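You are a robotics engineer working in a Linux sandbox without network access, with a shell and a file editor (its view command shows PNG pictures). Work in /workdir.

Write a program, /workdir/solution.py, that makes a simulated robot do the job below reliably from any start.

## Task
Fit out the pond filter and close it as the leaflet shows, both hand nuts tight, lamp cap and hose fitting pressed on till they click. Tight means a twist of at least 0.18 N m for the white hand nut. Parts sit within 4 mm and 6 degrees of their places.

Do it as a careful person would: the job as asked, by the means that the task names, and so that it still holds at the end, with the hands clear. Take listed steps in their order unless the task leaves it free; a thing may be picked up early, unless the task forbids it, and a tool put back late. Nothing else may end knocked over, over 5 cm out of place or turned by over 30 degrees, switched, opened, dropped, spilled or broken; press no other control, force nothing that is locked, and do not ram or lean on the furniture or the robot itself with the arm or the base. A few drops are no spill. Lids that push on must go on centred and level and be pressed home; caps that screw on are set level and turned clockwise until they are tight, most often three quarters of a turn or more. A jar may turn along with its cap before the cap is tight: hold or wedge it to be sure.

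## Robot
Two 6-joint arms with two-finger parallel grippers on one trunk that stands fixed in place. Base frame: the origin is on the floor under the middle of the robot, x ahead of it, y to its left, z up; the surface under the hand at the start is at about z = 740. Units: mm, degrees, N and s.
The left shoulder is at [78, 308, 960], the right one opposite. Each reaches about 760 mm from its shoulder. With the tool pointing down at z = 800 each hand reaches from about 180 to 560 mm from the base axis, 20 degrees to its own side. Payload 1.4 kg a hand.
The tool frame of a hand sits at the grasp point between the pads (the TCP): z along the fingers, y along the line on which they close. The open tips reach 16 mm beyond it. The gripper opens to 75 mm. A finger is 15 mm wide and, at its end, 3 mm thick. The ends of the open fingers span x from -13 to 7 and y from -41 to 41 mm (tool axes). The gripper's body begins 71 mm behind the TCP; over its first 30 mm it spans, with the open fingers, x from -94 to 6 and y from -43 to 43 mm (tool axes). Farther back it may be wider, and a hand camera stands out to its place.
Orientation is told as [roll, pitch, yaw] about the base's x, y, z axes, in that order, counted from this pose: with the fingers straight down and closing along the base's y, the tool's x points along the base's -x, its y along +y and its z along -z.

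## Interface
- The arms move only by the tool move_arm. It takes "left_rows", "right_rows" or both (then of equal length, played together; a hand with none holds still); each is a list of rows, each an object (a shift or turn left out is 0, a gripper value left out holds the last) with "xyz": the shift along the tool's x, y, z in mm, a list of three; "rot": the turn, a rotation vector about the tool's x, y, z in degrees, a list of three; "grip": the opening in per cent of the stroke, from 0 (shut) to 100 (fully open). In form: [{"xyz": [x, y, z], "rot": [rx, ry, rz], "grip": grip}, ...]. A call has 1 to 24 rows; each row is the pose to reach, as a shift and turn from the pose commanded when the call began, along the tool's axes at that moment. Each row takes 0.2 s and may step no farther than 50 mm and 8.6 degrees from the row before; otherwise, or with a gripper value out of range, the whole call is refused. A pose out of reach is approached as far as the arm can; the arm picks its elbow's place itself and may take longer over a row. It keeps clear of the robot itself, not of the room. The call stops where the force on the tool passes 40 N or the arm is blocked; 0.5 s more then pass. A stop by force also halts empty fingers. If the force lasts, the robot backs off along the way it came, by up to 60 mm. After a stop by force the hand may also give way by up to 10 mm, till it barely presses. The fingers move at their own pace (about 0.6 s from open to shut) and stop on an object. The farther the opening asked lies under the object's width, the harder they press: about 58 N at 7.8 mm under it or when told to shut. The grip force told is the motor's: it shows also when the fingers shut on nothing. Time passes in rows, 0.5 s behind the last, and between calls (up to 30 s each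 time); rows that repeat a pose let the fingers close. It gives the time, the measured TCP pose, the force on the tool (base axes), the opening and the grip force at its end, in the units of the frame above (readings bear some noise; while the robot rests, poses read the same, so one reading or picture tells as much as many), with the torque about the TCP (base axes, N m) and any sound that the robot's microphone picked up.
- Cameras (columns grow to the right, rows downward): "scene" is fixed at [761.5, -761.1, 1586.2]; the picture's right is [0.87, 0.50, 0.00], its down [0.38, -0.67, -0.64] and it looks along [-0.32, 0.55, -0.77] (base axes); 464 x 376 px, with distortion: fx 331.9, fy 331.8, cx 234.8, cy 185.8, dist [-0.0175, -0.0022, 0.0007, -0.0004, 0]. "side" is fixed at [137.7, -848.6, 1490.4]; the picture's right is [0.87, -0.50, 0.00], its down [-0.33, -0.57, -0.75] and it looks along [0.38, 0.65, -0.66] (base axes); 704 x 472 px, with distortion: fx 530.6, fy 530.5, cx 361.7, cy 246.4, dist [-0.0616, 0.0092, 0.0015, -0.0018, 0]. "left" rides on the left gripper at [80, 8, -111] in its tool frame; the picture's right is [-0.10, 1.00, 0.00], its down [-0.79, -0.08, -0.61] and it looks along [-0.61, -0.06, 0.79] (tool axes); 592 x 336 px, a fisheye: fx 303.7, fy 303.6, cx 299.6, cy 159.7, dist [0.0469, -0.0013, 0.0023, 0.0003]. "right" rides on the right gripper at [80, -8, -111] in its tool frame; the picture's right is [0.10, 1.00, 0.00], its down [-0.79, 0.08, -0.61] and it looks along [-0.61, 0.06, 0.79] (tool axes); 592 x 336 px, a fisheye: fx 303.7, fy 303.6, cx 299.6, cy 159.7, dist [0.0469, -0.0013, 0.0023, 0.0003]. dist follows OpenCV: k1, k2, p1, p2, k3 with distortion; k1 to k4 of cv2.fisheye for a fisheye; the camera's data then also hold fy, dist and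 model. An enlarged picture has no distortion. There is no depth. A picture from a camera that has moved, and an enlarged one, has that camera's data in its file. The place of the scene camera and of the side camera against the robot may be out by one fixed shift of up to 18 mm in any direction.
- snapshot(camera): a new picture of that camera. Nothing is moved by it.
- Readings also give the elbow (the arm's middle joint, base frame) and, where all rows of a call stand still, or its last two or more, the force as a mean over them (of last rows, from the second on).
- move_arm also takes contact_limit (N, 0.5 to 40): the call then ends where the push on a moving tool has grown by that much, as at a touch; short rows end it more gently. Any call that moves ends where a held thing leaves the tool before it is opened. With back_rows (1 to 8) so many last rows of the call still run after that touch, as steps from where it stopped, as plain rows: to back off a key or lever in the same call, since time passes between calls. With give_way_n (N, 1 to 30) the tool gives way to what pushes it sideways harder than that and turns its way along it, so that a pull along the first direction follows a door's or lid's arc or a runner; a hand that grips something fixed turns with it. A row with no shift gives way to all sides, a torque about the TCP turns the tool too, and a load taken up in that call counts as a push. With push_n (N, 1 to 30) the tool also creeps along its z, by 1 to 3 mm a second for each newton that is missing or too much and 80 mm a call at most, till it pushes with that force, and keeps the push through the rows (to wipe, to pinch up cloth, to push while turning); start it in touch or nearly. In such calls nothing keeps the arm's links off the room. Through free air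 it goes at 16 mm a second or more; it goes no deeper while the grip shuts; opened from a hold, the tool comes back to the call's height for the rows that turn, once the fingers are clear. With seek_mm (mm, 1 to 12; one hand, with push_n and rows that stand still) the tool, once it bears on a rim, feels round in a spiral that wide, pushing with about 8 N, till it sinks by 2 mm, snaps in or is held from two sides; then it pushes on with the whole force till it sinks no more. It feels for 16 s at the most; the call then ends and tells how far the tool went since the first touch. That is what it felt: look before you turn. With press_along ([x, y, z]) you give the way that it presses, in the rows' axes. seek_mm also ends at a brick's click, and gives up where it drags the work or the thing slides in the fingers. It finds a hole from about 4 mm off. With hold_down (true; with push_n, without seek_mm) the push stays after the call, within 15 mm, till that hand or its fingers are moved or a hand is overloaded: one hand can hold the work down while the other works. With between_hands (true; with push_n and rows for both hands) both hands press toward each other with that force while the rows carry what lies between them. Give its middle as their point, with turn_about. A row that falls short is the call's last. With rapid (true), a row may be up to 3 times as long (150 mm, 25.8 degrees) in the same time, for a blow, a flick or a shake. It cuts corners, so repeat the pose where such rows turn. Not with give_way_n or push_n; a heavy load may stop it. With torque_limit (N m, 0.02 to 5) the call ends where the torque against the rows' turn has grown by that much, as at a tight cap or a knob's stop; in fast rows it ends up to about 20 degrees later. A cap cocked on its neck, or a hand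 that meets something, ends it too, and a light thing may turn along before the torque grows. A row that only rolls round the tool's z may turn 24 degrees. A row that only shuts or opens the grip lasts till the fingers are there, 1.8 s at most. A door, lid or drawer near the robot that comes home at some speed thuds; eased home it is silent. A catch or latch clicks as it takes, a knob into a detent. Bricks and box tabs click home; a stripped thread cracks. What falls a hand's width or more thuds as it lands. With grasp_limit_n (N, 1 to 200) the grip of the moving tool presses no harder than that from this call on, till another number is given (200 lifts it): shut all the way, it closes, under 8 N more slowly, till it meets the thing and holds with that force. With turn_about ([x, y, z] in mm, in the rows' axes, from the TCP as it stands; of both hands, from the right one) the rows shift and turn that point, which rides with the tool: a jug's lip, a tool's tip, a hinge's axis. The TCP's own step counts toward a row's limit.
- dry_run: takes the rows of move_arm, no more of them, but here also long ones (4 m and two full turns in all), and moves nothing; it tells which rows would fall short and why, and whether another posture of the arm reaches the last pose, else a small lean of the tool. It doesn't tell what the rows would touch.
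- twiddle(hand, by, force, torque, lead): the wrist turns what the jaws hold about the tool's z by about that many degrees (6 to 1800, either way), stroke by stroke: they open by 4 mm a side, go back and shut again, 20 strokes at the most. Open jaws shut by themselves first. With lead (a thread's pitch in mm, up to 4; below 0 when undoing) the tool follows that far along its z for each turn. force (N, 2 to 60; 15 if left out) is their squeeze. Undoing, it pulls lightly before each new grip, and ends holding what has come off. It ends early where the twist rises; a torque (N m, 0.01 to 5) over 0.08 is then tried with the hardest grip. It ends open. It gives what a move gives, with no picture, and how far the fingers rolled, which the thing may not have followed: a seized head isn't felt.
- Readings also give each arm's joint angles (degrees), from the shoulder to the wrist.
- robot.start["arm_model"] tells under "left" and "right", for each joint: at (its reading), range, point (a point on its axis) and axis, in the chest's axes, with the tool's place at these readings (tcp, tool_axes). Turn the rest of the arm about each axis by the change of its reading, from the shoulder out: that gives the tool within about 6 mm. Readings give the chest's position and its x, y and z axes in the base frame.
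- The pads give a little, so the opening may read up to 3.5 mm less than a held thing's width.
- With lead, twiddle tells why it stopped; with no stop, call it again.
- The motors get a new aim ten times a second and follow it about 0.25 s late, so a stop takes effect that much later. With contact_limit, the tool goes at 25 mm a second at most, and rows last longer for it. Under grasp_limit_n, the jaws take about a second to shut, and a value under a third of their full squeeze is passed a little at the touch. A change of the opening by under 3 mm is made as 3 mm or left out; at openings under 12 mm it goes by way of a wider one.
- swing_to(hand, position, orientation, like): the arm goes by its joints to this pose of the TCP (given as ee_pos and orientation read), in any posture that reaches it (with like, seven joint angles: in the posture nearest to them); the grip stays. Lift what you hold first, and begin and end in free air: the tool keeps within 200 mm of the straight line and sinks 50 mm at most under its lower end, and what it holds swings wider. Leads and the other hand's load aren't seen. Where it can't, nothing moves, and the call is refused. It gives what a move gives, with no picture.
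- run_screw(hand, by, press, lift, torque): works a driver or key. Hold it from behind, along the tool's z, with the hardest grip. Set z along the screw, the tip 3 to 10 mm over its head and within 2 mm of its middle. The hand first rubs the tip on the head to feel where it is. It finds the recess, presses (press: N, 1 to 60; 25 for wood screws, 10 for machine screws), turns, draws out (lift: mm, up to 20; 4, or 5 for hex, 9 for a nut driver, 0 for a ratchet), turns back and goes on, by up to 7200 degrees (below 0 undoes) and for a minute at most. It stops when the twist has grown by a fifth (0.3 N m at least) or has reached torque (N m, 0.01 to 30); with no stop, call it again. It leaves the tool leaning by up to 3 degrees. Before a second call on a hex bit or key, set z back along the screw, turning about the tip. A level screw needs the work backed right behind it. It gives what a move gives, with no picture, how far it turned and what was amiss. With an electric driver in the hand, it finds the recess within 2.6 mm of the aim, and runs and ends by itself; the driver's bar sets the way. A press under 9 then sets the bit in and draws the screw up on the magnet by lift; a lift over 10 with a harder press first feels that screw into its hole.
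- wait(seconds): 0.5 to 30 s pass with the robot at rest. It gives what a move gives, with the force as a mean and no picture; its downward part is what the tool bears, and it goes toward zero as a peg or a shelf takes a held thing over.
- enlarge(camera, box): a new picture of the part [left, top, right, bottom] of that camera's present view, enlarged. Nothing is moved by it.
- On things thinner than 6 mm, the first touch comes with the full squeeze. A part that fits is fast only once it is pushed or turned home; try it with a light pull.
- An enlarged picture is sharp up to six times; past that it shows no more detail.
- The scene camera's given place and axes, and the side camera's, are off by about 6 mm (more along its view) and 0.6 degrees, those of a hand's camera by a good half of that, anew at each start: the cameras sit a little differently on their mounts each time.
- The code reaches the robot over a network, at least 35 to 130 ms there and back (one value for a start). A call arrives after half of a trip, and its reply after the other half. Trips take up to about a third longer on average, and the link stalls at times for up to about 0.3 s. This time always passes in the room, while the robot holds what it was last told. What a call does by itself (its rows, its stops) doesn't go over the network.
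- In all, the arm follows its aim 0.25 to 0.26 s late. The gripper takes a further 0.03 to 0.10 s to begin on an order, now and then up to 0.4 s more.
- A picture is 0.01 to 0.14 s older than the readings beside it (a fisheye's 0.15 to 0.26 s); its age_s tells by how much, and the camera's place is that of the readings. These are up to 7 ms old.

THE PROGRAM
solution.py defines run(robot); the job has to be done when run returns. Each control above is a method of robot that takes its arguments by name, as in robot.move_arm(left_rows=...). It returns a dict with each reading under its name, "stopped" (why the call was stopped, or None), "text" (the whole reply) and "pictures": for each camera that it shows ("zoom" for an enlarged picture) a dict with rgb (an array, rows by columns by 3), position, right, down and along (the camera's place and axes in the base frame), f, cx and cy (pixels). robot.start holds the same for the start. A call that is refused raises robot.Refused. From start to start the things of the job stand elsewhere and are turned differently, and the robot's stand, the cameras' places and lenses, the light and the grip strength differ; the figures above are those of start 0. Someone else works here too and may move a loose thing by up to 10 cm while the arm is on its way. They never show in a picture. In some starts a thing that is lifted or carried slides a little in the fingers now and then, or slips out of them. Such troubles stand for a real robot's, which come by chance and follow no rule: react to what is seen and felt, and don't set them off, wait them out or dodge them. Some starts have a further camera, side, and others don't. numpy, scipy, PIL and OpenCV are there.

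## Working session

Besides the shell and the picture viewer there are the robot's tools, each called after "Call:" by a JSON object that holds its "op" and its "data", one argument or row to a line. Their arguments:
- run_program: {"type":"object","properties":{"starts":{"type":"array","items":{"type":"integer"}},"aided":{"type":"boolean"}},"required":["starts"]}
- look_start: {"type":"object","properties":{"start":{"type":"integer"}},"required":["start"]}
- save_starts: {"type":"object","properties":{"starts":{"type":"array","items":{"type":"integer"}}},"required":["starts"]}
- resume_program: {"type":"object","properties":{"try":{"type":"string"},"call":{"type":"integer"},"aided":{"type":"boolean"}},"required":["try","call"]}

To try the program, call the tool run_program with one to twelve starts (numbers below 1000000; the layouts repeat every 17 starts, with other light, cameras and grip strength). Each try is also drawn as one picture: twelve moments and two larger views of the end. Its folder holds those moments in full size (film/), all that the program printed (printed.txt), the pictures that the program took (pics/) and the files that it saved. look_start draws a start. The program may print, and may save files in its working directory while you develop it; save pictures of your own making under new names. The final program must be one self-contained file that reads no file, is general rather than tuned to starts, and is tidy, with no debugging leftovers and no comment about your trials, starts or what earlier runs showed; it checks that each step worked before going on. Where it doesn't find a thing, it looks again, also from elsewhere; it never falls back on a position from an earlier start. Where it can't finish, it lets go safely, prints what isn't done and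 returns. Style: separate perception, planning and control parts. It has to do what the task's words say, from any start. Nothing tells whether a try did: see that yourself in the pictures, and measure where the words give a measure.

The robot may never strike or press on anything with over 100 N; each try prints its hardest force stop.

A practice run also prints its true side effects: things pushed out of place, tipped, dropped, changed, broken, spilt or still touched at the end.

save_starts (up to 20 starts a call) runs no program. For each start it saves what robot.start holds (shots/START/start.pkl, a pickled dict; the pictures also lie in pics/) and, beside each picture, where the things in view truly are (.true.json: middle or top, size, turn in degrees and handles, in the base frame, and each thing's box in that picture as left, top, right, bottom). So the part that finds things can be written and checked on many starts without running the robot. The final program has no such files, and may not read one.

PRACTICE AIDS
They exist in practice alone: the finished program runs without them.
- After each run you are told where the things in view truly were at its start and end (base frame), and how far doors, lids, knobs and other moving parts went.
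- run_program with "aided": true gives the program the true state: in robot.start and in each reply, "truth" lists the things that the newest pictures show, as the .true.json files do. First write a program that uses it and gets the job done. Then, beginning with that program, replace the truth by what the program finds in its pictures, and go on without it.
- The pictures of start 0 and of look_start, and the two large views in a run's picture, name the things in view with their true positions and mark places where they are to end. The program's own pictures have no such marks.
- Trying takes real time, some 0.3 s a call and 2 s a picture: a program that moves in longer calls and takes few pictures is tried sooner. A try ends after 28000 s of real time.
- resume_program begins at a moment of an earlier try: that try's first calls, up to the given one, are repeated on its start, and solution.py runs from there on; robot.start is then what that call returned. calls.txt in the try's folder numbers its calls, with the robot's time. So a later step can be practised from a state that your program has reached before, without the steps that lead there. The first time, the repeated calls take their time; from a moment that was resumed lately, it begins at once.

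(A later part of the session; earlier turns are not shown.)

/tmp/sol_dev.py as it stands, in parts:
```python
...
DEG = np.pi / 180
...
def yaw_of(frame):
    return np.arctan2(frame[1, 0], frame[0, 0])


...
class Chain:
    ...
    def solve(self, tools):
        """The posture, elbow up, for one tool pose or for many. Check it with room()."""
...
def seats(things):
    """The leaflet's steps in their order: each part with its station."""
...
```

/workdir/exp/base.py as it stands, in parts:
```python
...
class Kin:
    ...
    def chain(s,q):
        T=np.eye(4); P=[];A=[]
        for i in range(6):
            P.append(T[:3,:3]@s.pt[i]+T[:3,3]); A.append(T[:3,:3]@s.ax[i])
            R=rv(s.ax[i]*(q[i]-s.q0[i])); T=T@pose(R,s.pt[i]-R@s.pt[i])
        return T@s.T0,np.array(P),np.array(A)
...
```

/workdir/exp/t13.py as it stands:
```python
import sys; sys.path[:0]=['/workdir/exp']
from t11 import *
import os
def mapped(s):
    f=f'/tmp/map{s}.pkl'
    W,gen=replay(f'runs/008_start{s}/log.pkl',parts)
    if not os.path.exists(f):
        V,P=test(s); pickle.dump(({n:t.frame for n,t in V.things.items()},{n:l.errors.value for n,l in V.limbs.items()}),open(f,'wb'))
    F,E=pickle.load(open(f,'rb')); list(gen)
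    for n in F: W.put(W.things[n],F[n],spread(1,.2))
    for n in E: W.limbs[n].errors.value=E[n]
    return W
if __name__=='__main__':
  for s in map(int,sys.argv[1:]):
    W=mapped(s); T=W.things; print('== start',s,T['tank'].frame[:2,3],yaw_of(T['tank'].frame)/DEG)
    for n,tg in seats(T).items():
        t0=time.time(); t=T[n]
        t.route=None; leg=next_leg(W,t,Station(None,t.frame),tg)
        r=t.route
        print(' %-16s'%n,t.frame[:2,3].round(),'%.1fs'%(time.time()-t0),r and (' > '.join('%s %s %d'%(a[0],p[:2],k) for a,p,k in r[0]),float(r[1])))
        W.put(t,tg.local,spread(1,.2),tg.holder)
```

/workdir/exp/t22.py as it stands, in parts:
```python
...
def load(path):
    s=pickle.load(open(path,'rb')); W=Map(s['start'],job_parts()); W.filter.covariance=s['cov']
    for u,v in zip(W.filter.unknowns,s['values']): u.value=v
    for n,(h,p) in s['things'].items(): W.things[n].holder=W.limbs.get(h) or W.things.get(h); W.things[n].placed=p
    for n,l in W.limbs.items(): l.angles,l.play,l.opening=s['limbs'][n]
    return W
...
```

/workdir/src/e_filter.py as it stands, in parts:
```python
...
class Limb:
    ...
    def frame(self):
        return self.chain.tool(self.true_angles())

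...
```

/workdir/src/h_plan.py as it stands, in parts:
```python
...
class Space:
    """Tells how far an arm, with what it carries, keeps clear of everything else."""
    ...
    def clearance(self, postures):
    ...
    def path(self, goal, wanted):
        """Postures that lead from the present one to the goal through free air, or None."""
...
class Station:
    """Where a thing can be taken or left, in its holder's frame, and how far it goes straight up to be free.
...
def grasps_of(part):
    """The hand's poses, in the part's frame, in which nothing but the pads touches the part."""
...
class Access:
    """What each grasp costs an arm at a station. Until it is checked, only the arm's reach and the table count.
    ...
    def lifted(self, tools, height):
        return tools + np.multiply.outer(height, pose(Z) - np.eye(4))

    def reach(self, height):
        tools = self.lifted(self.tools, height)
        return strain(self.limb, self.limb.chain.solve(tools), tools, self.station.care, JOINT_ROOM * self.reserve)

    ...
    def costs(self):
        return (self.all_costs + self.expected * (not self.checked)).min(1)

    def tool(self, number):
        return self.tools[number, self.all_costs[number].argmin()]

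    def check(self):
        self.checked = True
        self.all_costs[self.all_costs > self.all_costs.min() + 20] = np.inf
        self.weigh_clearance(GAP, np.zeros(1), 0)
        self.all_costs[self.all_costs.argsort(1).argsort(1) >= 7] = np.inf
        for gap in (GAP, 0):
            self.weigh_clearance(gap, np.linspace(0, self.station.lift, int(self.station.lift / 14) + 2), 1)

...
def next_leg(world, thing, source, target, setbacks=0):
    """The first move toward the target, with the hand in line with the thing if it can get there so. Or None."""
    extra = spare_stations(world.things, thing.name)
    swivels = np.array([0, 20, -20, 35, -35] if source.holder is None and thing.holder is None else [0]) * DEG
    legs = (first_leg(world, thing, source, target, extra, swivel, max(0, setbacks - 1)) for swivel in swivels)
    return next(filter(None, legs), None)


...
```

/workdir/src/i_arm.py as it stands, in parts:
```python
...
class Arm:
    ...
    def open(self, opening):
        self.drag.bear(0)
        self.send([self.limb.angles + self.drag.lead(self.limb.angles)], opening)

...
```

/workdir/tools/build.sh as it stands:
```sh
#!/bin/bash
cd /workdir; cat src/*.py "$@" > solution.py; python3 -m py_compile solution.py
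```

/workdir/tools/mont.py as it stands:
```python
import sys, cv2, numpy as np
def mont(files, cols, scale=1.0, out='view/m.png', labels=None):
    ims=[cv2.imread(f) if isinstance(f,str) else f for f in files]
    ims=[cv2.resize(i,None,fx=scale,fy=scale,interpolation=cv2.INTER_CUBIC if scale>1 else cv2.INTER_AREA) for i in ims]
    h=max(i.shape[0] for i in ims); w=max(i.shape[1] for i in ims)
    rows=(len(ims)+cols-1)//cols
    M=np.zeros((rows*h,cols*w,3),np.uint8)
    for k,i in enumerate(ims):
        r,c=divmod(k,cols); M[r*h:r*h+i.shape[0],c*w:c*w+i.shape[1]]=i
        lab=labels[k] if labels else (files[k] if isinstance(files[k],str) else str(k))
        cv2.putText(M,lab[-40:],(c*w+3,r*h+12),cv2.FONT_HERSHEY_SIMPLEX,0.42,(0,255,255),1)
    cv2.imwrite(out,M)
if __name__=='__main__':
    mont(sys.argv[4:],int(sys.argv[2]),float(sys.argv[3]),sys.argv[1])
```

```bash
cd /workdir && cat exp/t22.py exp/t25.py exp/t26.py tools/hooks.py; ls runs/030_start25 runs/030_start27
```

```text
import sys; sys.path[:0]=['/workdir/tools']
from replay import *
def load(path):
    s=pickle.load(open(path,'rb')); W=Map(s['start'],job_parts()); W.filter.covariance=s['cov']
    for u,v in zip(W.filter.unknowns,s['values']): u.value=v
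    for n,(h,p) in s['things'].items(): W.things[n].holder=W.limbs.get(h) or W.things.get(h); W.things[n].placed=p
    for n,l in W.limbs.items(): l.angles,l.play,l.opening=s['limbs'][n]
    return W
if __name__=='__main__':
  for f in sys.argv[1:]:
    W=load('/workdir/runs/'+f); T=W.things['tank'].frame; print(f,T[:3,3],T[2,:2]/DEG)
    for n,t in W.things.items():
        if t.holder is W.things['tank']: print('  ',n,t.unknown.value[:3,3].round(1),end='')
    print()
import sys; sys.path[:0]=['/workdir/exp']
from t13 import *
ang=lambda g:round(np.degrees(np.arctan2(g.tool[0,2],-g.tool[2,2])))
def best_by_angle(a,G):
    d={}
    for g,c in zip(G,a.costs):
        if np.isfinite(c) and g.width==23: d[ang(g)]=min(d.get(ang(g),99),c+g.cost)
    return d
fmt=lambda d:' '.join('%d:%.0f'%(k,d[k]) for k in sorted(d))
for s in map(int,sys.argv[1:]):
    W=mapped(s); T=W.things; S=seats(T); th=T['hose fitting']; F=th.frame.copy(); G=grasps_of(th.part)
    for n in list(S)[:15]: W.put(T[n],S[n].local,spread(1,.2),S[n].holder)
    print('== start',s,T['tank'].frame[:2,3].round(),round(yaw_of(T['tank'].frame)/DEG),F[:2,3].round(), np.degrees(W.limbs['left'].chain.limits).round().tolist() if s==0 else '')
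    if s==0: print(sorted({ang(g) for g in G if g.width==23}))
    for l in W.limbs.values():
        a=Access(W,l,th,S['hose fitting'],G); a.all_costs[a.all_costs<np.inf]*=.3; a.check(); print(' seat',l.name,fmt({k:v for k,v in best_by_angle(a,G).items() if abs(k)>40}))
    for rest in (0,1):
      spots=free_spots(W,th,[rest])
      for l in W.limbs.values():
        D={}
        for st in spots:
            a=Access(W,l,th,st,G); a.all_costs[a.all_costs<np.inf]*=.3; a.check()
            for k,v in best_by_angle(a,G).items(): D[k]=min(D.get(k,99),v)
        print(' rest',rest,len(spots),l.name,fmt({k:v for k,v in D.items() if abs(k)>40}))
import sys; sys.path[:0]=['/workdir/exp']
from t13 import *
ang=lambda g:round(np.degrees(np.arctan2(g.tool[0,2],-g.tool[2,2])))
s=4
W=mapped(s); T=W.things; S=seats(T); th=T['hose fitting']; F=th.frame.copy(); G=grasps_of(th.part)
print(F.round(2), T['standpipe'].frame[:3,3], T['leaflet'].frame[:3,3])
for n in list(S)[:15]: W.put(T[n],S[n].local,spread(1,.2),S[n].holder)
l=W.limbs['right']
a=Access(W,l,th,Station(None,F),G)
c=a.reach(0)
print('reach0',np.isfinite(c).sum(),'lift',np.isfinite(a.reach(45)).sum(),'both+table',np.isfinite(a.all_costs).sum())
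sp=Space(W,l,33,[th],False,True)
for i,j in zip(*np.nonzero(np.isfinite(a.all_costs))):
    t=a.tools[i,j]; q=l.chain.solve(t); sp=Space(W,l,G[i].width+10,[th],False,True)
    print(G[i].width,round(apply(G[i].tool,PAD_MIDDLE)[2]),ang(G[i]),'lean',round(np.degrees(np.arccos(-t[2,2]))),'head',round(np.degrees(np.arctan2(t[1,2],t[0,2]))),np.degrees(q).round(),round(a.all_costs[i,j],1),sp.clearance(q).round(1))
for tilt in range(20,70,5):
  for head in (21,35,50,65):
    t=tool_pose(apply(F,(0,0,33)),head*DEG,tilt*DEG)@pose(-PAD_MIDDLE-4*Z); q=l.chain.solve(t); print((tilt,head,round(l.room(q)/DEG),round(float(sp.clearance(q)))),end=' ')
  print()


# ---- development only
import pickle, time, sys, os, json, traceback
np.set_printoptions(precision=1, suppress=True, linewidth=200)
DEV = dict(calls=0, time=0.0, out=None, job=None, pic=0)
class Recorder:
    def __init__(self, robot):
        self._robot = robot; self.start = robot.start; self.Refused = robot.Refused
        self.file = open('replies.pkl', 'wb'); pickle.dump(('start', {}, robot.start), self.file)
    def __getattr__(self, name):
        def call(**k):
            r = getattr(self._robot, name)(**k); DEV['calls'] += 1; DEV['time'] = r.get('time_s', DEV['time'])
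            slim = dict(r); slim['pictures'] = {n: {a: b for a, b in p.items() if a != 'rgb'} for n, p in r['pictures'].items() if n == 'zoom'}
            pickle.dump((name, k, slim), self.file); self.file.flush()
            extra = [l for l in r['text'].split('\n') if name != 'enlarge' and not l.startswith(('left', 'right', 'time_s', 'chest'))]
            if r['stopped'] or extra: say('  reply', r['stopped'], extra)
            return r
        return call
def say(*a):
    if DEV['out'] is None: DEV['out'] = open('log.txt', 'w')
    print('%4d %5.0f' % (DEV['calls'], DEV['time']), *[round(float(x), 2) if isinstance(x, (float, np.floating)) else x for x in a], file=DEV['out'], flush=True)
def dump(job):
    W = job.world; nm = lambda h: None if h is None else h.name
    return dict(cov=W.filter.covariance.copy(), values=[u.value.copy() for u in W.filter.unknowns], done=list(job.done), calls=DEV['calls'],
        things={n: (nm(t.holder), t.placed) for n, t in W.things.items()}, start=DEV['start'],
        limbs={n: (l.angles, l.play, l.opening) for n, l in W.limbs.items()},
        arms={l.name: ((a.drag.values.copy(), a.drag.covariance.copy()), a.command, a.command_is_exact) for l, a in job.rig.arms.items()})
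def restore(job, s):
    W = job.world; W.filter.covariance = s['cov']; job.done = s['done']
    for u, v in zip(W.filter.unknowns, s['values']): u.value = v
    for n, (h, p) in s['things'].items(): W.things[n].holder = W.limbs.get(h) or W.things.get(h); W.things[n].placed = p
    for n, l in W.limbs.items():
        l.angles, l.play, l.opening = s['limbs'][n]; a = job.rig.arms[l]; (a.drag.values, a.drag.covariance), a.command, a.command_is_exact = s['arms'][n]
def encode(x):
    if isinstance(x, Limb): return ('@limb', x.name)
    if isinstance(x, Thing): return ('@thing', x.name)
    if isinstance(x, Shape): return None
    if isinstance(x, Map): return ('@map',)
    if isinstance(x, Picture): return ('@picture', x.number)
    if isinstance(x, dict): return {k: encode(v) for k, v in x.items() if k not in ('rgb', 'pictures', 'text')}
    if isinstance(x, (tuple, list)): return type(x)(encode(v) for v in x)
    return x
def recorded(cls, method):
    original = getattr(cls, method)
    def wrapper(*a, **k):
        if DEV.get('events') and not DEV.get('depth'):
            pickle.dump((DEV['calls'], method, encode(a), encode(k)), DEV['events']); DEV['events'].flush()
        DEV['depth'] = DEV.get('depth', 0) + 1
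        try: result = original(*a, **k)
        finally: DEV['depth'] -= 1
        if method == 'picture':
            result.number = DEV['calls']; os.makedirs('ov', exist_ok=True); cv2.imwrite('ov/%04d.jpg' % result.number, np.clip(result.rgb[::-1, ::-1, ::-1], 0, 255).astype(np.uint8))
        return result
    setattr(cls, method, wrapper)
for _m in ('picture', 'track', 'observe', 'observe_fingers', 'clamp', 'hand_over', 'put'): recorded(Map, _m)
for _m in ('read', 'move_to', 'shake'): recorded(Limb, _m)
def note(kind, *a):
    if kind == 'track':
        p, thing, f, f.merit, which = a
        if not hasattr(p, 'drawn'): p.drawn = np.clip(p.rgb[:, :, ::-1], 0, 255).astype(np.uint8).copy()
        if hasattr(f, 'outline'):
            for u, t in zip(f.outline.pixels(inverse(p.frame) @ f.frame), f.trust):
                cv2.circle(p.drawn, tuple(np.round(u * 8).astype(int)), 8, (0, 255, 0) if t > .5 else (0, 0, 255), -1, cv2.LINE_AA, 3)
        os.makedirs('ov', exist_ok=True); cv2.imwrite('ov/%04d.jpg' % p.number, p.drawn[::-1, ::-1], [cv2.IMWRITE_JPEG_QUALITY, 90])
        s = step_between(thing.frame, f.frame)
        say('   track', p.limb.name[0], thing.name, 'sup %.2f mer %.2f n %d' % (f.support, f.merit, f.count), 'WIDE' * which, s[:3], s[3:] / DEG)
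    elif kind in ('inspect', 'left'):
        t = a[0]; e = t.thing.estimate()
        if t.station.holder: e = t.station.holder.estimate().inverse() @ e
        fr = inverse(t.station.local) @ e.frame @ inverse(t.twin); s = step_between(np.eye(4), fr); sd = np.sqrt(np.diag(t.world.filter.doubt(e)))
        say('  ' + kind, t.thing.name, s[:3], s[3:] / DEG, 'sd', sd[:3], sd[3:] / DEG, 'grip', step_between(inverse(t.thing.unknown.value), t.grip) / np.r_[1, 1, 1, DEG, DEG, DEG] if kind == 'inspect' else '')
    elif kind == 'begin':
        job, name = a; say('== BEGIN', name, 'cpu %.0f' % time.process_time())
        pickle.dump(dump(job), open('state_%d.pkl' % DEV['calls'], 'wb'))
        if not DEV.get('events'): DEV['events'] = open('events.pkl', 'wb'); pickle.dump(dump(job), DEV['events'])
        if name == DEV.get('until'): raise SystemExit
    else: say(' ', kind, *a)
def run(robot):
    config = json.load(open('/workdir/dev.json')); DEV['until'] = config.get('until')
    state = pickle.load(open(config['state'][os.getcwd().split('start')[-1]], 'rb')) if 'arm_model' not in robot.start or robot.start['time_s'] > 0 else None
    first = robot.start; robot = Recorder(robot)
    if state: robot.start = state['start']; DEV['calls'] = state['calls']
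    DEV['start'] = robot.start
    job = DEV['job'] = Job(robot)
    if state:
        restore(job, state)
        for l in job.world.limbs.values(): l.readings = list(first[l.name + '_joint angles']) if l.name + '_joint angles' in first else l.readings
    if state and 'nut 1' not in job.done and state['calls'] in (597, 626):
        for n in ('nut 1', 'nut 2'): job.world.filter.loosen(job.things[n].unknown.span, spread(0, (0, 0, 12)))
    try:
        if 'script' in config: globals().update(job=job, robot=robot); exec(open(config['script']).read(), globals())
        else: job.run()
    except SystemExit: pass
    except Exception: say(traceback.format_exc()); print(traceback.format_exc()[-300:])
    pickle.dump(dump(job), open('state_%d.pkl' % DEV['calls'], 'wb'))
    print('done', len(job.done), 'calls', DEV['calls'], 'cpu %.0f' % time.process_time())
runs/030_start25:
calls.txt
events.pkl
film
film.png
log.txt
ov
pics
printed.txt
replies.pkl
solution.py
state_108.pkl
state_154.pkl
state_215.pkl
state_24.pkl
state_263.pkl
state_265.pkl
state_67.pkl

runs/030_start27:
calls.txt
events.pkl
film
film.png
log.txt
ov
pics
printed.txt
replies.pkl
solution.py
state_1045.pkl
state_1092.pkl
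state_116.pkl
state_1169.pkl
state_154.pkl
state_191.pkl
state_228.pkl
state_24.pkl
state_266.pkl
state_325.pkl
state_384.pkl
state_447.pkl
state_507.pkl
state_564.pkl
state_608.pkl
state_65.pkl
state_829.pkl
```

```bash
cd /workdir && cat exp/t13.py; cat > exp/t30.py <<'EOF'
import sys; sys.path[:0]=['/workdir/exp']
from t22 import *
import time
np.set_printoptions(precision=1,suppress=True,linewidth=200)
ang=lambda g:round(np.degrees(np.arctan2(g.tool[0,2],-g.tool[2,2])))
W=load('/workdir/runs/'+sys.argv[1]); name=sys.argv[2]; T=W.things; th=T[name]; S=seats(T); G=grasps_of(th.part)
for n,t in T.items():
    if t.placed and not t.holder: print(n,t.frame[:3,3].round(),round(yaw_of(t.frame)/DEG),end='; ')
print(); print(th.frame.round(2))
src=Station(None,th.frame)
for l in W.limbs.values():
  for nm,st in (('src',src),('seat',S[name])):
    a=Access(W,l,th,st,G); r0=np.isfinite(a.reach(0)).sum(); n0=np.isfinite(a.all_costs).sum(); pre=a.costs.copy(); a.check()
    print(l.name,nm,'reach0',r0,'pre',n0,'post',np.isfinite(a.all_costs).sum(),' '.join('%d/%d:%.0f'%(g.width,ang(g),c) for g,c in zip(G,a.costs) if np.isfinite(c))[:600])
    if nm=='src' and not np.isfinite(a.costs).any(): print('    pre',' '.join('%d/%d:%.0f'%(g.width,ang(g),c) for g,c in zip(G,pre) if np.isfinite(c))[:600])
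t0=time.time(); leg=next_leg(W,th,src,S[name]); print(leg and th.route, leg and leg.swivel/DEG, time.time()-t0)
EOF
tools/build.sh tools/hooks.py; python exp/t30.py 030_start25/state_263.pkl "blue pad"; ls runs/030_start29/state* runs/030_start31/state* | tr '\n' ' '
```

```text
import sys; sys.path[:0]=['/workdir/exp']
from t11 import *
import os
def mapped(s):
    f=f'/tmp/map{s}.pkl'
    W,gen=replay(f'runs/008_start{s}/log.pkl',parts)
    if not os.path.exists(f):
        V,P=test(s); pickle.dump(({n:t.frame for n,t in V.things.items()},{n:l.errors.value for n,l in V.limbs.items()}),open(f,'wb'))
    F,E=pickle.load(open(f,'rb')); list(gen)
    for n in F: W.put(W.things[n],F[n],spread(1,.2))
    for n in E: W.limbs[n].errors.value=E[n]
    return W
if __name__=='__main__':
  for s in map(int,sys.argv[1:]):
    W=mapped(s); T=W.things; print('== start',s,T['tank'].frame[:2,3],yaw_of(T['tank'].frame)/DEG)
    for n,tg in seats(T).items():
        t0=time.time(); t=T[n]
        t.route=None; leg=next_leg(W,t,Station(None,t.frame),tg)
        r=t.route
        print(' %-16s'%n,t.frame[:2,3].round(),'%.1fs'%(time.time()-t0),r and (' > '.join('%s %s %d'%(a[0],p[:2],k) for a,p,k in r[0]),float(r[1])))
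        W.put(t,tg.local,spread(1,.2),tg.holder)
table [527.  -6. 740.] -1; tank [514.  39. 738.] 92; lid [ 388. -305.  740.] 2; leaflet [641. -22. 740.] -2; blue pad [544. 360. 740.] -7; red pad [301. 431. 740.] 93; green pad [605. 237. 740.] 81; orange cartridge [440. 314. 740.] 0; purple cartridge [357. 253. 740.] 0; rack [317.  93. 740.] -24; standpipe [356. 374. 740.] 0; lamp cap [ 528. -455.  740.] 0; hose fitting [ 341. -151.  761.] 1; nut 1 [ 603. -426.  740.] -6; nut 2 [ 457. -165.  741.] 38; 
[[  1.    0.1  -0.  543.5]
 [ -0.1   1.    0.  360.3]
 [  0.   -0.    1.  739.8]
 [  0.    0.    0.    1. ]]
left src reach0 33 pre 31 post 21 10/0:3 10/0:2 10/0:1 10/0:1 10/0:0 10/0:0 10/0:0 10/0:1 10/0:1 10/0:2 10/0:3 40/7:0 40/15:0 40/23:1 40/30:1 40/38:2 40/45:3 40/75:9
left seat reach0 19 pre 13 post 0 
right src reach0 0 pre 0 post 0 
    pre 
right seat reach0 24 pre 18 post 0 
None None 2.0871081352233887
runs/030_start29/state_1034.pkl runs/030_start29/state_1078.pkl runs/030_start29/state_1081.pkl runs/030_start29/state_134.pkl runs/030_start29/state_174.pkl runs/030_start29/state_243.pkl runs/030_start29/state_282.pkl runs/030_start29/state_346.pkl runs/030_start29/state_391.pkl runs/030_start29/state_445.pkl runs/030_start29/state_46.pkl runs/030_start29/state_489.pkl runs/030_start29/state_526.pkl runs/030_start29/state_562.pkl runs/030_start29/state_618.pkl runs/030_start29/state_833.pkl runs/030_start29/state_84.pkl runs/030_start31/state_116.pkl runs/030_start31/state_158.pkl runs/030_start31/state_196.pkl runs/030_start31/state_232.pkl runs/030_start31/state_24.pkl runs/030_start31/state_280.pkl runs/030_start31/state_322.pkl runs/030_start31/state_365.pkl runs/030_start31/state_411.pkl runs/030_start31/state_451.pkl runs/030_start31/state_486.pkl runs/030_start31/state_552.pkl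 runs/030_start31/state_748.pkl runs/030_start31/state_78.pkl runs/030_start31/state_946.pkl runs/030_start31/state_995.pkl runs/030_start31/state_997.pkl 
```

View /workdir/runs/030_start25/film.png

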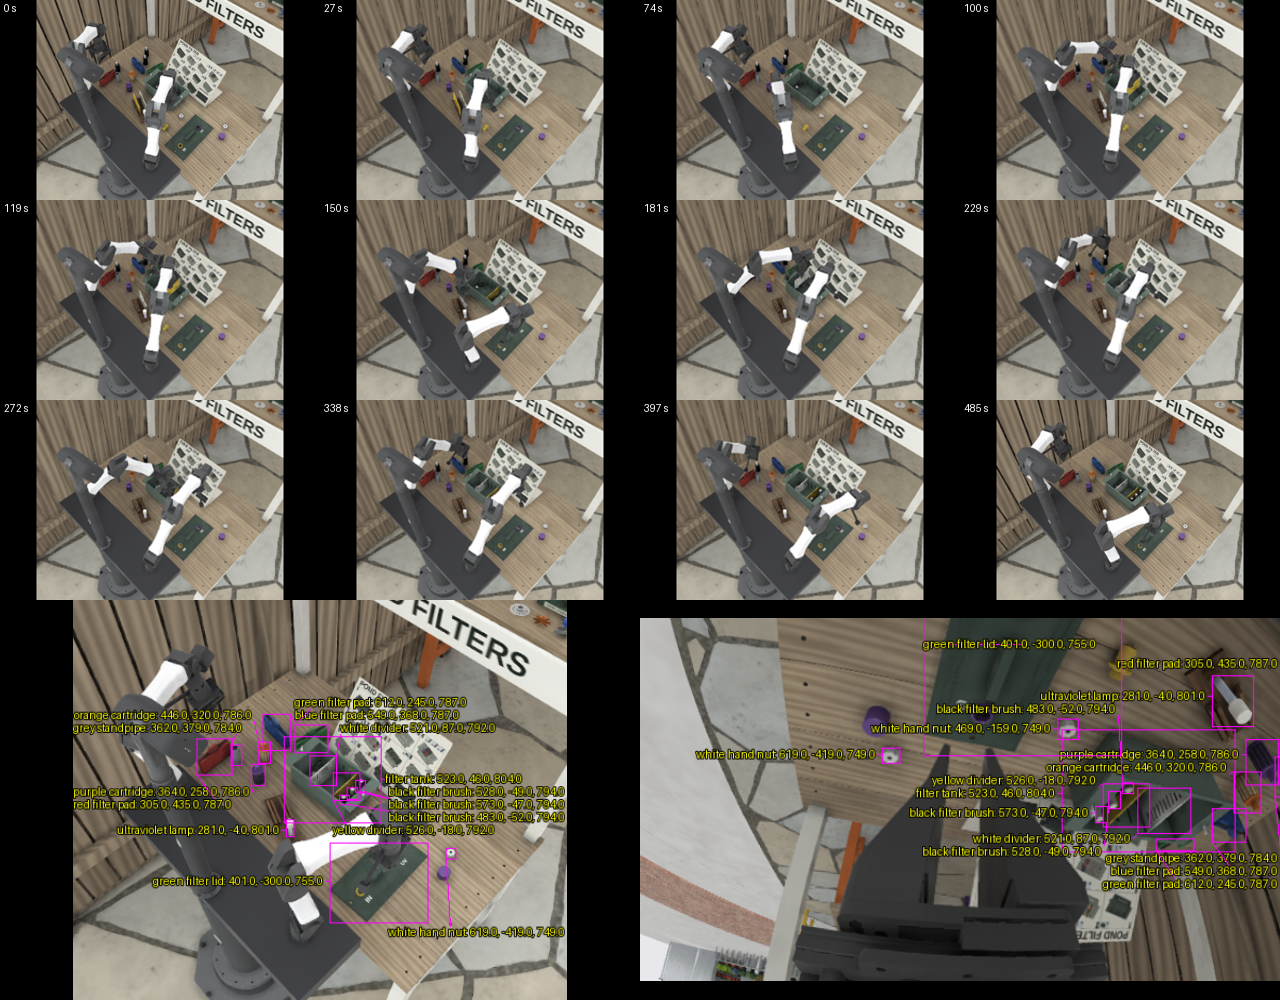

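```bash
cd /workdir && cat > exp/t31.py <<'EOF'
import sys; sys.path[:0]=['/workdir/exp']
from t22 import *
np.set_printoptions(precision=1,suppress=True,linewidth=200)
ang=lambda g:round(np.degrees(np.arctan2(g.tool[0,2],-g.tool[2,2])))
W=load('/workdir/runs/'+sys.argv[1]); name=sys.argv[2]; T=W.things; th=T[name]; S=seats(T); G=grasps_of(th.part)
st=S[name] if sys.argv[3]=='seat' else Station(None,th.frame)
for n,t in T.items():
    if t.holder is T['tank']: print('  ',n,t.unknown.value[:3,3].round(1),end='')
print()
for l in W.limbs.values():
    a=Access(W,l,th,st,G)
    idx=list(zip(*np.nonzero(np.isfinite(a.all_costs)))); idx.sort(key=lambda ij:a.all_costs[ij])
    for i,j in idx[:int(sys.argv[4])]:
        t=a.tools[i,j]; q=l.chain.solve(t); sp=Space(W,l,G[i].width+10,[th],False,True)
        names=['trunk']+[n for n,x in T.items() if x.known and x is not th]; bodies=sp.bodies; res=[]
        for nm,b in zip(names,bodies):
            sp.bodies=[b]; c=sp.clearance(l.chain.solve(a.lifted(t,np.linspace(0,st.lift,5))))
            if c.min()<8: res.append((nm,c.round(1).tolist()))
        print(l.name,G[i].width,ang(G[i]),'lean',round(np.degrees(np.arccos(-t[2,2]))),'head',round(np.degrees(np.arctan2(t[1,0],t[0,0])))-180,np.degrees(q).round(),round(a.all_costs[i,j],1),res)
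EOF
python exp/t31.py 030_start25/state_263.pkl "blue pad" seat 9; grep -n "left\b" runs/030_start25/log.txt | cut -c1-150
```

```text
   yellow divider [-63.5  -0.6  10.1]   white divider [40.8 -0.2 10.1]   brush 1 [-94.1  44.5   8.7]   brush 2 [-95.4 -45.7   8.8]   brush 3 [-94.4  -1.5   8.2]
left 10 0 lean 37 head -358 [-39.  48. -16.  28.  23. -34.] 3.8 [('yellow divider', [-0.3, 11.5, 39.5, 40.0, 40.0])]
left 10 0 lean 45 head -358 [-40.  44.  -6.  15.  28. -33.] 5.5 [('yellow divider', [-0.4, 11.4, 39.4, 40.0, 40.0])]
left 40 45 lean 45 head -88 [-25.  52. -22.  36. -39.  54.] 5.9 [('tank', [0.2, 19.3, 40.0, 40.0, 40.0])]
left 10 0 lean 52 head -358 [-42.  42.   3.   2.  33. -31.] 7.4 [('yellow divider', [-0.3, 11.5, 39.5, 40.0, 40.0])]
left 40 53 lean 53 head -88 [-23.  50. -14.  26. -46.  53.] 8.0 [('tank', [-10.6, 6.1, 23.4, 40.0, 40.0])]
left 10 0 lean 60 head -358 [-43.  42.  10. -12.  38. -27.] 9.7 [('yellow divider', [-2.0, 11.8, 39.9, 40.0, 40.0])]
left 40 60 lean 60 head -87 [-21.  49.  -7.  15. -53.  50.] 10.4 [('tank', [-10.5, -10.2, 10.6, 29.9, 40.0])]
left 10 0 lean 67 head -358 [-45.  43.  16. -27.  42. -22.] 12.3 [('tank', [4.3, 29.5, 40.0, 40.0, 40.0]), ('yellow divider', [-2.7, 12.3, 40.0, 40.0, 40.0])]
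left 40 68 lean 68 head -87 [-19.  49.  -2.   1. -59.  44.] 13.2 [('tank', [-5.8, -5.7, -2.4, 18.0, 38.5])]
right 10 0 lean 30 head -358 [ 36.  51. -23.  37. -16.  30.] 2.5 [('yellow divider', [0.5, 11.7, 39.7, 40.0, 40.0])]
right 10 0 lean 37 head -358 [ 37.  45. -11.  24. -20.  29.] 3.7 [('yellow divider', [-0.3, 11.5, 39.5, 40.0, 40.0])]
right 40 -30 lean 30 head -88 [ 20.  56. -25.  49.  28. 111.] 4.4 [('tank', [-9.6, 14.7, 40.0, 40.0, 40.0]), ('yellow divider', [-4.3, 18.5, 40.0, 40.0, 40.0]), ('brush 1', [1.2, 25.2, 40.0, 40.0, 40.0]), ('brush 2', [1.8, 25.6, 40.0, 40.0, 40.0])]
right 10 0 lean 45 head -358 [ 39.  42.  -1.  11. -25.  28.] 5.4 [('yellow divider', [-0.4, 11.4, 39.4, 40.0, 40.0])]
right 40 -38 lean 37 head -88 [ 19.  56. -20.  42.  36. 111.] 5.9 [('tank', [-15.3, 3.4, 29.1, 40.0, 40.0]), ('yellow divider', [-4.8, 16.9, 40.0, 40.0, 40.0]), ('brush 1', [-0.7, 21.0, 40.0, 40.0, 40.0]), ('brush 2', [0.1, 21.3, 40.0, 40.0, 40.0])]
right 40 45 lean 45 head -268 [ 23.  53. -25.  42.  41. -61.] 6.1 [('yellow divider', [-0.6, 18.7, 40.0, 40.0, 40.0])]
right 10 0 lean 52 head -358 [ 40.  40.   8.  -3. -29.  26.] 7.3 [('yellow divider', [-0.4, 11.6, 39.6, 40.0, 40.0])]
right 40 -45 lean 45 head -88 [ 17.  56. -16.  35.  43. 111.] 7.7 [('tank', [-18.5, -6.9, 15.7, 40.0, 40.0]), ('yellow divider', [-4.8, 15.3, 40.0, 40.0, 40.0]), ('brush 1', [-4.8, 14.1, 40.0, 40.0, 40.0]), ('brush 2', [-4.2, 14.2, 40.0, 40.0, 40.0])]
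right 40 53 lean 52 head -268 [ 21.  52. -19.  34.  49. -60.] 8.2 [('yellow divider', [-2.8, 19.1, 40.0, 40.0, 40.0])]
51:  67   137   left yellow divider [ 0.5 -0.6  2.1] [0.  0.6 0.1] sd [0.5 0.4 0.3] [0.2 0.4 0.4] grip 
53:  67   137   leg ([('left', array([512.,  80., 746.]), 22)], np.float64(7.4)) 0.0
98: 108   204   left white divider [-0.2 -0.2  2.1] [-0.  -0.3 -0.1] sd [0.5 0.5 0.5] [0.3 0.2 0.4] grip 
100: 108   204   leg ([('left', array([472., -58., 746.]), 45)], np.float64(16.1)) 0.0
107: 115   218   leg ([('left', array([472., -58., 746.]), 45)], np.float64(16.1)) 0.0
147: 154   283   left brush 1 [ 0.9 -0.5  0.8] [-0.2 -0.3  0.3] sd [0.7 0.5 0.5] [0.3 0.4 1.7] grip 
149: 154   283   leg ([('left', array([562., -54., 746.]), 45)], np.float64(14.1)) 0.0
156: 161   298   leg ([('left', array([562., -54., 746.]), 45)], np.float64(14.0)) 0.0
166: 173   321   leg ([('left', array([562., -54., 746.]), 45)], np.float64(14.7)) 0.0
208: 215   391   left brush 2 [-0.4 -0.6  0.8] [-0.   0.5 -0.2] sd [0.8 0.7 0.4] [0.4 0.5 1.7] grip 
210: 215   391   leg ([('left', array([517., -56., 746.]), 37)], np.float64(11.5)) 0.0
217: 223   408   leg ([('left', array([517., -56., 746.]), 37)], np.float64(11.5)) 0.0
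257: 263   473   left brush 3 [ 0.6 -1.5  0.2] [ 0.  -1.2 -0.2] sd [0.5 0.5 0.5] [0.3 0.4 1.5] grip 
```

```bash
cd /workdir && python exp/t30.py 030_start29/state_1078.pkl "hose fitting"; python exp/t30.py 030_start31/state_995.pkl "hose fitting"
```

```text
table [537.  94. 740.] 0; tank [453.  77. 738.] -89; leaflet [687.  83. 740.] -2; rack [276.  90. 740.] 17; lamp cap [ 687. -354.  739.] 0; hose fitting [613.   1. 760.] -48; 
[[  0.1  -0.8  -0.7 612.5]
 [ -0.2  -0.7   0.7   1. ]
 [ -1.   -0.   -0.2 760.4]
 [  0.    0.    0.    1. ]]
left src reach0 279 pre 7 post 0 
    pre 23/-75:3 23/-68:4 23/-60:5 23/-53:6 34/-68:3 34/-60:4 34/-53:5
left seat reach0 668 pre 634 post 187 23/-45:15 23/-38:10 23/-30:6 23/-23:4 23/-15:2 23/-7:1 23/0:0 23/7:0 23/15:1 23/23:3 23/30:6 23/38:9 23/45:13 23/53:17 23/-53:20 23/-45:14 23/-38:10 23/-30:6 23/-23:4 23/-15:2 23/-7:1 23/0:0 23/7:0 23/15:1 23/23:3 23/30:6 23/38:9 23/45:13 23/53:17
right src reach0 326 pre 0 post 0 
    pre 
right seat reach0 214 pre 197 post 38 23/38:9 23/45:13 23/53:17 23/60:23 23/68:30 23/38:9 23/45:13 23/53:17 23/60:23 23/68:29
None None 10.233937978744507
table [467. -43. 740.] 1; tank [388.  11. 738.] -88; leaflet [617. -34. 740.] -1; rack [234.  59. 741.] -8; lamp cap [ 437. -454.  740.] 0; hose fitting [ 220. -142.  761.] -152; 
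[[  -0.2   -0.5    0.9  220.2]
 [  -0.1    0.9    0.5 -141.9]
 [  -1.    -0.    -0.2  760.6]
 [   0.     0.     0.     1. ]]
left src reach0 375 pre 62 post 0 
    pre 23/-82:2 23/-75:4 23/68:4 23/75:3 23/82:3 23/90:2 23/98:2 23/105:2 23/112:3 23/-98:1 23/-90:2 23/-82:3 23/-75:3 23/-68:4 23/-60:6 23/-53:7 23/68:3 23/75:3 23/82:2 23/90:1 23/98:1 23/105:1 23/112:2 23/120:2 23/128:3 23/135:5 34/-142:5 34/-135:3 34/-128:2 34/-120:1 34/-112:1 34/-105:1 34/-98:1 34/-90:2 34/-82:2 34/-75:3 34/-68:4 34/-60:5 34/-53:6 34/60:5 34/68:3 34/75:2 34/82:2 34/90:1 34/98:1 34/105:1 34/112:1 34/120:2 34/128:3 34/135:5
left seat reach0 721 pre 693 post 198 23/-45:14 23/-38:10 23/-30:6 23/-23:4 23/-15:2 23/-7:0 23/0:0 23/7:0 23/15:1 23/23:3 23/30:6 23/38:9 23/45:13 23/53:17 23/-53:20 23/-45:14 23/-38:10 23/-30:6 23/-23:4 23/-15:2 23/-7:1 23/0:0 23/7:0 23/15:1 23/23:3 23/30:6 23/38:9 23/45:13 23/53:17
right src reach0 347 pre 46 post 0 
    pre 23/68:3 23/75:3 23/82:2 23/90:2 23/98:2 23/105:2 23/112:2 23/68:3 23/75:2 23/82:1 23/90:1 23/98:1 23/105:1 23/112:1 23/120:2 23/128:3 23/135:3 34/60:4 34/68:2 34/75:2 34/82:1 34/90:1 34/98:1 34/105:1 34/112:1 34/120:2 34/128:2 34/135:3 34/142:5 20/150:7
right seat reach0 360 pre 333 post 89 23/-45:14 23/-38:10 23/-30:6 23/-23:4 23/-15:2 23/23:3 23/30:6 23/38:9 23/45:13 23/53:17 23/-53:19 23/-45:14 23/-38:10 23/-30:6 23/-23:4 23/-15:2 23/23:3 23/30:6 23/38:9 23/45:13 23/53:17
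None None 11.125364542007446
```

```bash
cd /workdir && python exp/t31.py 030_start29/state_1078.pkl "hose fitting" src 8;  python exp/t31.py 030_start31/state_995.pkl "hose fitting" src 6; cat runs/030_start29/printed.txt | head -20; python - <<'EOF'
import glob,json
for s in range(17):
    fs=glob.glob(f'/workdir/shots/{s}/**/*.true.json',recursive=True)
    D={}
    for f in fs:
        d=json.load(open(f))
        for t in (d if isinstance(d,list) else d.get('things',d)):
            D[t['name']]=t
    k=[n for n in D if 'hose' in n]; tk=[n for n in D if 'tank' in n]
    print(s,len(fs),[{a:b for a,b in D[n].items() if a not in('box','name','handles')} for n in k], [ (D[n].get('middle'),D[n].get('turn')) for n in tk])
EOF
```

```text
   lid [ -0.7   0.1 109.3]   blue pad [-43.1  -0.1  10. ]   red pad [-9.4  1.1  9.7]   green pad [22.1  1.3  9.7]   orange cartridge [ 82.9 -44.7  10.2]   purple cartridge [84.  44.9 10.4]   yellow divider [-63.8  -0.8   9.7]   white divider [41.1 -0.1  9.3]   brush 1 [-95.   45.4   8.7]   brush 2 [-97.1 -45.    8.8]   brush 3 [-95.8  -0.7   8.7]   standpipe [87.1  0.6  9.1]   nut 1 [-141.8   -0.2  115.6]   nut 2 [142.5  -0.4 115.7]
left 23 -75 lean 27 head -48 [-26.  73. -49.  41. -10.  21.] 1.6 [('table', [3.3, 14.6, 25.8, 37.1, 40.0]), ('tank', [-6.8, -8.7, -3.2, 0.4, 6.3]), ('lid', [-11.8, -9.8, -18.9, -7.6, 2.7]), ('blue pad', [-8.7, 0.4, 2.8, 10.0, 19.4]), ('yellow divider', [-16.0, -13.0, -1.8, 9.4, 20.7]), ('white divider', [1.7, 4.9, 10.9, 14.9, 20.8]), ('brush 1', [6.4, 11.4, 13.7, 19.5, 27.5])]
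left 23 -68 lean 35 head -48 [-25.  64. -29.  22. -13.  20.] 1.6 [('table', [2.7, 14.0, 25.2, 36.5, 40.0]), ('tank', [-11.4, -15.4, -11.1, -5.0, -0.4]), ('lid', [-13.0, -12.7, -15.7, -12.6, -15.2]), ('blue pad', [-16.1, -12.7, -2.5, -2.5, 2.5]), ('green pad', [-1.4, 6.9, 13.0, 19.7, 25.8]), ('yellow divider', [-15.5, -15.4, -15.4, -9.3, 1.9]), ('white divider', [-2.5, -1.4, 5.3, 8.0, 15.4]), ('brush 1', [-6.6, -3.5, 4.8, 5.2, 9.7])]
left 34 -68 lean 35 head -48 [-26.  71. -44.  30. -13.  19.] 1.7 [('table', [4.1, 15.4, 26.6, 37.9, 40.0]), ('tank', [-9.5, -8.1, -5.9, -5.8, -2.2]), ('lid', [-3.0, -12.4, -13.0, -14.1, -13.7]), ('blue pad', [-22.9, -15.0, -3.8, 7.4, 15.0]), ('red pad', [-3.0, -1.8, 5.3, 14.9, 20.8]), ('yellow divider', [-2.7, -2.7, -2.8, -0.1, 7.8])]
left 34 -60 lean 42 head -48 [-25.  65. -27.  12. -16.  18.] 2.4 [('table', [4.0, 15.2, 26.5, 37.7, 40.0]), ('tank', [-12.6, -12.5, -10.4, -2.9, -2.2]), ('lid', [-1.5, -9.1, -10.7, -8.4, -7.3]), ('blue pad', [-28.3, -28.1, -19.7, -12.0, -0.8]), ('red pad', [-3.6, -0.3, 1.2, 3.4, 10.4]), ('yellow divider', [-6.9, -6.9, -7.0, -7.0, -7.1]), ('white divider', [5.9, 5.9, 8.8, 15.7, 22.5])]
left 23 -60 lean 42 head -48 [-24.  59. -15.   6. -16.  19.] 2.4 [('table', [2.2, 13.5, 24.7, 36.0, 40.0]), ('tank', [-17.6, -17.7, -17.3, -9.6, -7.5]), ('lid', [-13.4, -11.1, -13.9, -11.8, -10.0]), ('blue pad', [-15.1, -11.3, -11.5, -8.2, -1.7]), ('red pad', [7.7, 13.1, 21.0, 22.2, 25.8]), ('green pad', [-11.2, -1.5, 4.4, 12.3, 19.7]), ('yellow divider', [-18.0, -18.0, -18.1, -18.1, -18.1]), ('white divider', [-0.1, -0.1, 1.5, 2.2, 8.8]), ('brush 1', [-10.7, -10.6, -10.5, -4.0, 0.9]), ('brush 3', [7.9, 7.8, 7.7, 10.2, 16.5])]
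left 34 -53 lean 50 head -48 [-24.  61. -15.  -4. -18.  16.] 3.3 [('table', [4.1, 15.3, 26.6, 37.8, 40.0]), ('tank', [-11.0, -11.1, -11.8, -9.0, -2.6]), ('lid', [-2.0, -6.9, -10.2, -10.0, -9.7]), ('blue pad', [-28.5, -28.8, -29.0, -28.3, -17.1]), ('red pad', [-7.9, -5.9, 1.8, 3.8, 3.6]), ('green pad', [0.6, 4.2, 11.1, 20.0, 29.5]), ('yellow divider', [-9.1, -9.2, -9.2, -9.3, -9.3]), ('white divider', [0.7, 0.6, 1.1, 6.5, 14.6]), ('brush 1', [6.8, 6.9, 7.1, 7.3, 7.7])]
left 23 -53 lean 50 head -48 [-23.  57.  -5.  -9. -19.  17.] 3.3 [('table', [1.9, 13.1, 24.4, 35.6, 40.0]), ('tank', [-13.9, -16.3, -13.8, -12.9, -14.0]), ('lid', [-15.8, -14.4, -11.4, -17.0, -12.0]), ('blue pad', [-20.1, -12.3, -10.5, -8.7, -8.9]), ('red pad', [0.1, 2.7, 10.2, 19.2, 24.2]), ('green pad', [-17.1, -10.3, -3.7, 3.7, 13.9]), ('yellow divider', [-17.5, -17.4, -17.4, -17.3, -17.3]), ('white divider', [-2.6, 0.9, 0.8, 0.8, 4.0]), ('brush 1', [-12.7, -12.6, -12.5, -12.3, -11.8]), ('brush 3', [4.5, 4.5, 4.4, 4.3, 4.3])]
   lid [ -0.8  -0.9 109.2]   blue pad [-43.4   1.1  10. ]   red pad [-12.2   1.7   9.6]   green pad [21.1  1.1 11.4]   orange cartridge [ 83.9 -44.3   9.9]   purple cartridge [83.7 44.8  9.4]   yellow divider [-64.1   0.2   9.7]   white divider [41.   0.2  9.8]   brush 1 [-96.   45.    8.7]   brush 2 [-96.  -45.3   8.3]   brush 3 [-95.4  -0.3   8.7]   standpipe [87.1  0.2  9.3]   nut 1 [-142.1   -0.1  115.6]   nut 2 [142.8  -0.5 116.4]
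left 34 -105 lean 3 head -152 [-74.  58. -22.  54.   3.  78.] 0.2 [('trunk', [-30.5, -26.0, -26.0, -16.6, -5.4]), ('table', [7.3, 18.5, 29.8, 40.0, 40.0])]
left 34 -98 lean 5 head -152 [-72.  56. -19.  52.  -5.  81.] 0.3 [('trunk', [-20.4, -18.4, -18.2, -7.0, 4.3]), ('table', [6.8, 18.0, 29.3, 40.0, 40.0]), ('lid', [6.3, 17.5, 28.8, 40.0, 40.0])]
left 23 -98 lean 5 head -152 [-69.  56. -18.  52.  -5.  84.] 0.3 [('trunk', [0.7, 1.0, 5.3, 5.9, 11.4]), ('table', [6.2, 17.4, 28.7, 39.9, 40.0]), ('lid', [5.8, 17.1, 28.3, 31.0, 33.2])]
left 23 105 lean 3 head -332 [-61.  55. -17.  51.   3. -89.] 0.3 [('trunk', [4.9, 16.0, 27.2, 38.4, 40.0]), ('table', [6.4, 17.7, 28.9, 40.0, 40.0]), ('tank', [-16.7, -12.2, -12.4, -1.2, 0.8]), ('lid', [-15.3, -11.5, -12.8, -6.2, -1.1])]
left 23 105 lean 3 head -332 [-62.  56. -16.  51.   3. -90.] 0.3 [('trunk', [1.2, 12.5, 23.7, 35.0, 40.0]), ('table', [3.2, 14.5, 25.7, 37.0, 40.0]), ('tank', [-18.6, -9.7, -14.7, -3.4, 5.5]), ('lid', [-12.0, -13.8, -9.6, -8.5, 2.1])]
left 23 98 lean 5 head -332 [-58.  56. -17.  51.  -5. -86.] 0.3 [('table', [6.6, 17.8, 29.1, 40.0, 40.0]), ('tank', [-16.7, -16.0, -13.2, -10.3, -5.4]), ('lid', [-12.2, -18.1, -9.8, -14.1, -5.3]), ('orange cartridge', [-4.4, -1.4, 7.3, 17.5, 24.6]), ('nut 2', [6.9, 7.8, 7.7, 7.7, 8.4])]
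right 23 105 lean 3 head -332 [41. 25. 40. 23. -1. 13.] 0.0 [('trunk', [4.9, 16.0, 27.2, 38.4, 40.0]), ('table', [6.4, 17.7, 28.9, 40.0, 40.0]), ('tank', [-16.7, -12.2, -12.4, -1.2, 0.8]), ('lid', [-15.3, -11.5, -12.8, -6.2, -1.1])]
right 23 105 lean 3 head -332 [41. 25. 41. 22. -1. 13.] 0.0 [('trunk', [1.2, 12.5, 23.7, 35.0, 40.0]), ('table', [3.2, 14.5, 25.7, 37.0, 40.0]), ('tank', [-18.6, -9.7, -14.7, -3.4, 5.5]), ('lid', [-12.0, -13.8, -9.6, -8.5, 2.1])]
right 34 105 lean 3 head -332 [42. 21. 45. 21. -1. 14.] 0.0 [('trunk', [5.0, 16.3, 27.5, 38.8, 40.0]), ('table', [7.0, 18.3, 29.5, 40.0, 40.0]), ('tank', [-13.6, -8.3, -10.3, 0.4, 11.6]), ('lid', [-15.1, -9.9, -12.3, -4.7, 6.5])]
right 23 98 lean 5 head -332 [40. 31. 31. 33.  1. 12.] 0.0 [('table', [6.6, 17.8, 29.1, 40.0, 40.0]), ('tank', [-16.7, -16.0, -13.2, -10.3, -5.4]), ('lid', [-12.2, -18.1, -9.8, -14.1, -5.3]), ('orange cartridge', [-4.4, -1.4, 7.3, 17.5, 24.6]), ('lamp', [4.7, 14.6, 24.9, 32.9, 33.6]), ('nut 2', [2.5, 7.8, 7.7, 7.7, 8.4])]
right 23 98 lean 5 head -332 [40. 30. 33. 31.  1. 12.] 0.0 [('table', [3.4, 14.6, 25.9, 37.1, 40.0]), ('tank', [-17.2, -17.2, -13.4, -13.4, -2.1]), ('lid', [-15.5, -14.8, -13.1, -12.3, -7.1]), ('orange cartridge', [1.8, 2.7, 8.6, 17.4, 26.4]), ('lamp', [4.5, 13.8, 23.7, 33.9, 39.6]), ('nut 2', [-0.8, 8.1, 8.0, 8.0, 7.9])]
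right 34 98 lean 5 head -332 [41. 27. 38. 30.  1. 13.] 0.0 [('table', [7.2, 18.4, 29.7, 40.0, 40.0]), ('tank', [-12.1, -15.3, -9.9, -9.6, 1.6]), ('lid', [-11.5, -16.7, -9.1, -14.6, -3.4])]
Stopped: the hose fitting is out of reach. Not done: hose fitting, lamp cap.
done 15 calls 1081 cpu 136
0 4 [] [(None, None)]
1 4 [] [(None, None)]
2 4 [] [(None, None)]
3 4 [] [(None, None)]
4 4 [] [(None, None)]
5 4 [] [(None, None)]
6 4 [] [(None, None)]
7 4 [] [(None, None)]
8 4 [] [(None, None)]
9 4 [] [(None, None)]
10 4 [] [(None, None)]
11 4 [] [(None, None)]
12 4 [] [(None, None)]
13 4 [] [(None, None)]
14 4 [] [(None, None)]
15 4 [] [(None, None)]
16 4 [] [(None, None)]
```

```bash
cd /workdir && f=$(ls shots/12/pics/*.true.json | head -1); head -c 700 $f; echo; ls shots/; ls runs/030_start29/film runs/030_start29/pics | head -30; python tools/mont.py view/m.png 4 0.5 $(ls runs/030_start29/ov/00[0-4]*.jpg | head -20)
```

```text
{"time_s": 0.0, "things": [{"name": "filter tank", "centre": [454.0, 83.0, 804.0], "size": [312.0, 158.0, 128.0], "yaw": -88.0, "tilt": 0, "foot_top_z": [740.0, 868.0], "box": [-15, 128, 171, 264]}, {"name": "yellow divider", "centre": [255.0, 87.0, 792.0], "size": [4.0, 138.0, 88.0], "yaw": 17.0, "tilt": 2, "foot_top_z": [748.0, 836.0], "box": [-16, 49, 67, 125]}, {"name": "white divider", "centre": [297.0, 100.0, 792.0], "size": [4.0, 138.0, 88.0], "yaw": 17.0, "tilt": 2, "foot_top_z": [748.0, 836.0], "box": [3, 74, 85, 147]}, {"name": "grey standpipe", "centre": [366.0, 632.0, 784.0], "size": [30.0, 30.0, 88.0], "yaw": -160.0, "tilt": 0, "foot_top_z": [740.0, 828.0], "box": [413, 86, 461,
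0
1
10
11
12
13
14
15
16
2
3
4
5
6
7
8
9
runs/030_start29/film:
00_0s.png
01_75s.png
02_139s.png
03_219s.png
04_341s.png
05_527s.png
06_727s.png
07_949s.png
08_1171s.png
09_1455s.png
10_1799s.png
11_2157s.png

runs/030_start29/pics:
000_left.json
000_left.png
000_right.json
000_right.png
000_scene.json
000_scene.png
000_side.json
000_side.png
003_zoom.json
003_zoom.png
006_zoom.json
006_zoom.png
008_zoom.json
008_zoom.png
011_zoom.json
```

Call:
{"op": "look_start", "data": {
  "start": 29
}}

```text
time_s: 0.0
left_ee_pos: [258.0, 466.8, 993.1]
left_orientation: [-0.3, 0.9, 0.6]
left_wrist_force: [0.6, 0.1, 0.2]
left_wrist_torque: [0.01, 0.01, 0.05]
left_gripper_width: 75.0
left_grasp_force: 0.1
left_joint angles: [-34.6, 5.7, 0.0, 95.8, 79.5, 90.2, -33.9]
left_elbow: [97.9, 326.1, 1223.1]
right_ee_pos: [303.3, -135.3, 1017.3]
right_orientation: [1.4, -0.3, 0.9]
right_wrist_force: [0.4, 0.0, -0.7]
right_wrist_torque: [0.02, 0.01, 0.02]
right_gripper_width: 75.0
right_grasp_force: 0.0
right_joint angles: [29.4, 12.9, 0.0, 81.7, 84.5, 88.9, 28.4]
right_elbow: [129.1, -261.0, 1217.0]
chest position: [0.0, 0.1, 960.0]
chest axes: [[1.0, -0.0002, 0.0], [0.0002, 1.0, 0.0], [0.0, 0.0, 1.0]]
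pictures: runs/031_start29/pics/000_scene.png, runs/031_start29/pics/000_right.png, runs/031_start29/pics/000_left.png, runs/031_start29/pics/000_side.png
```

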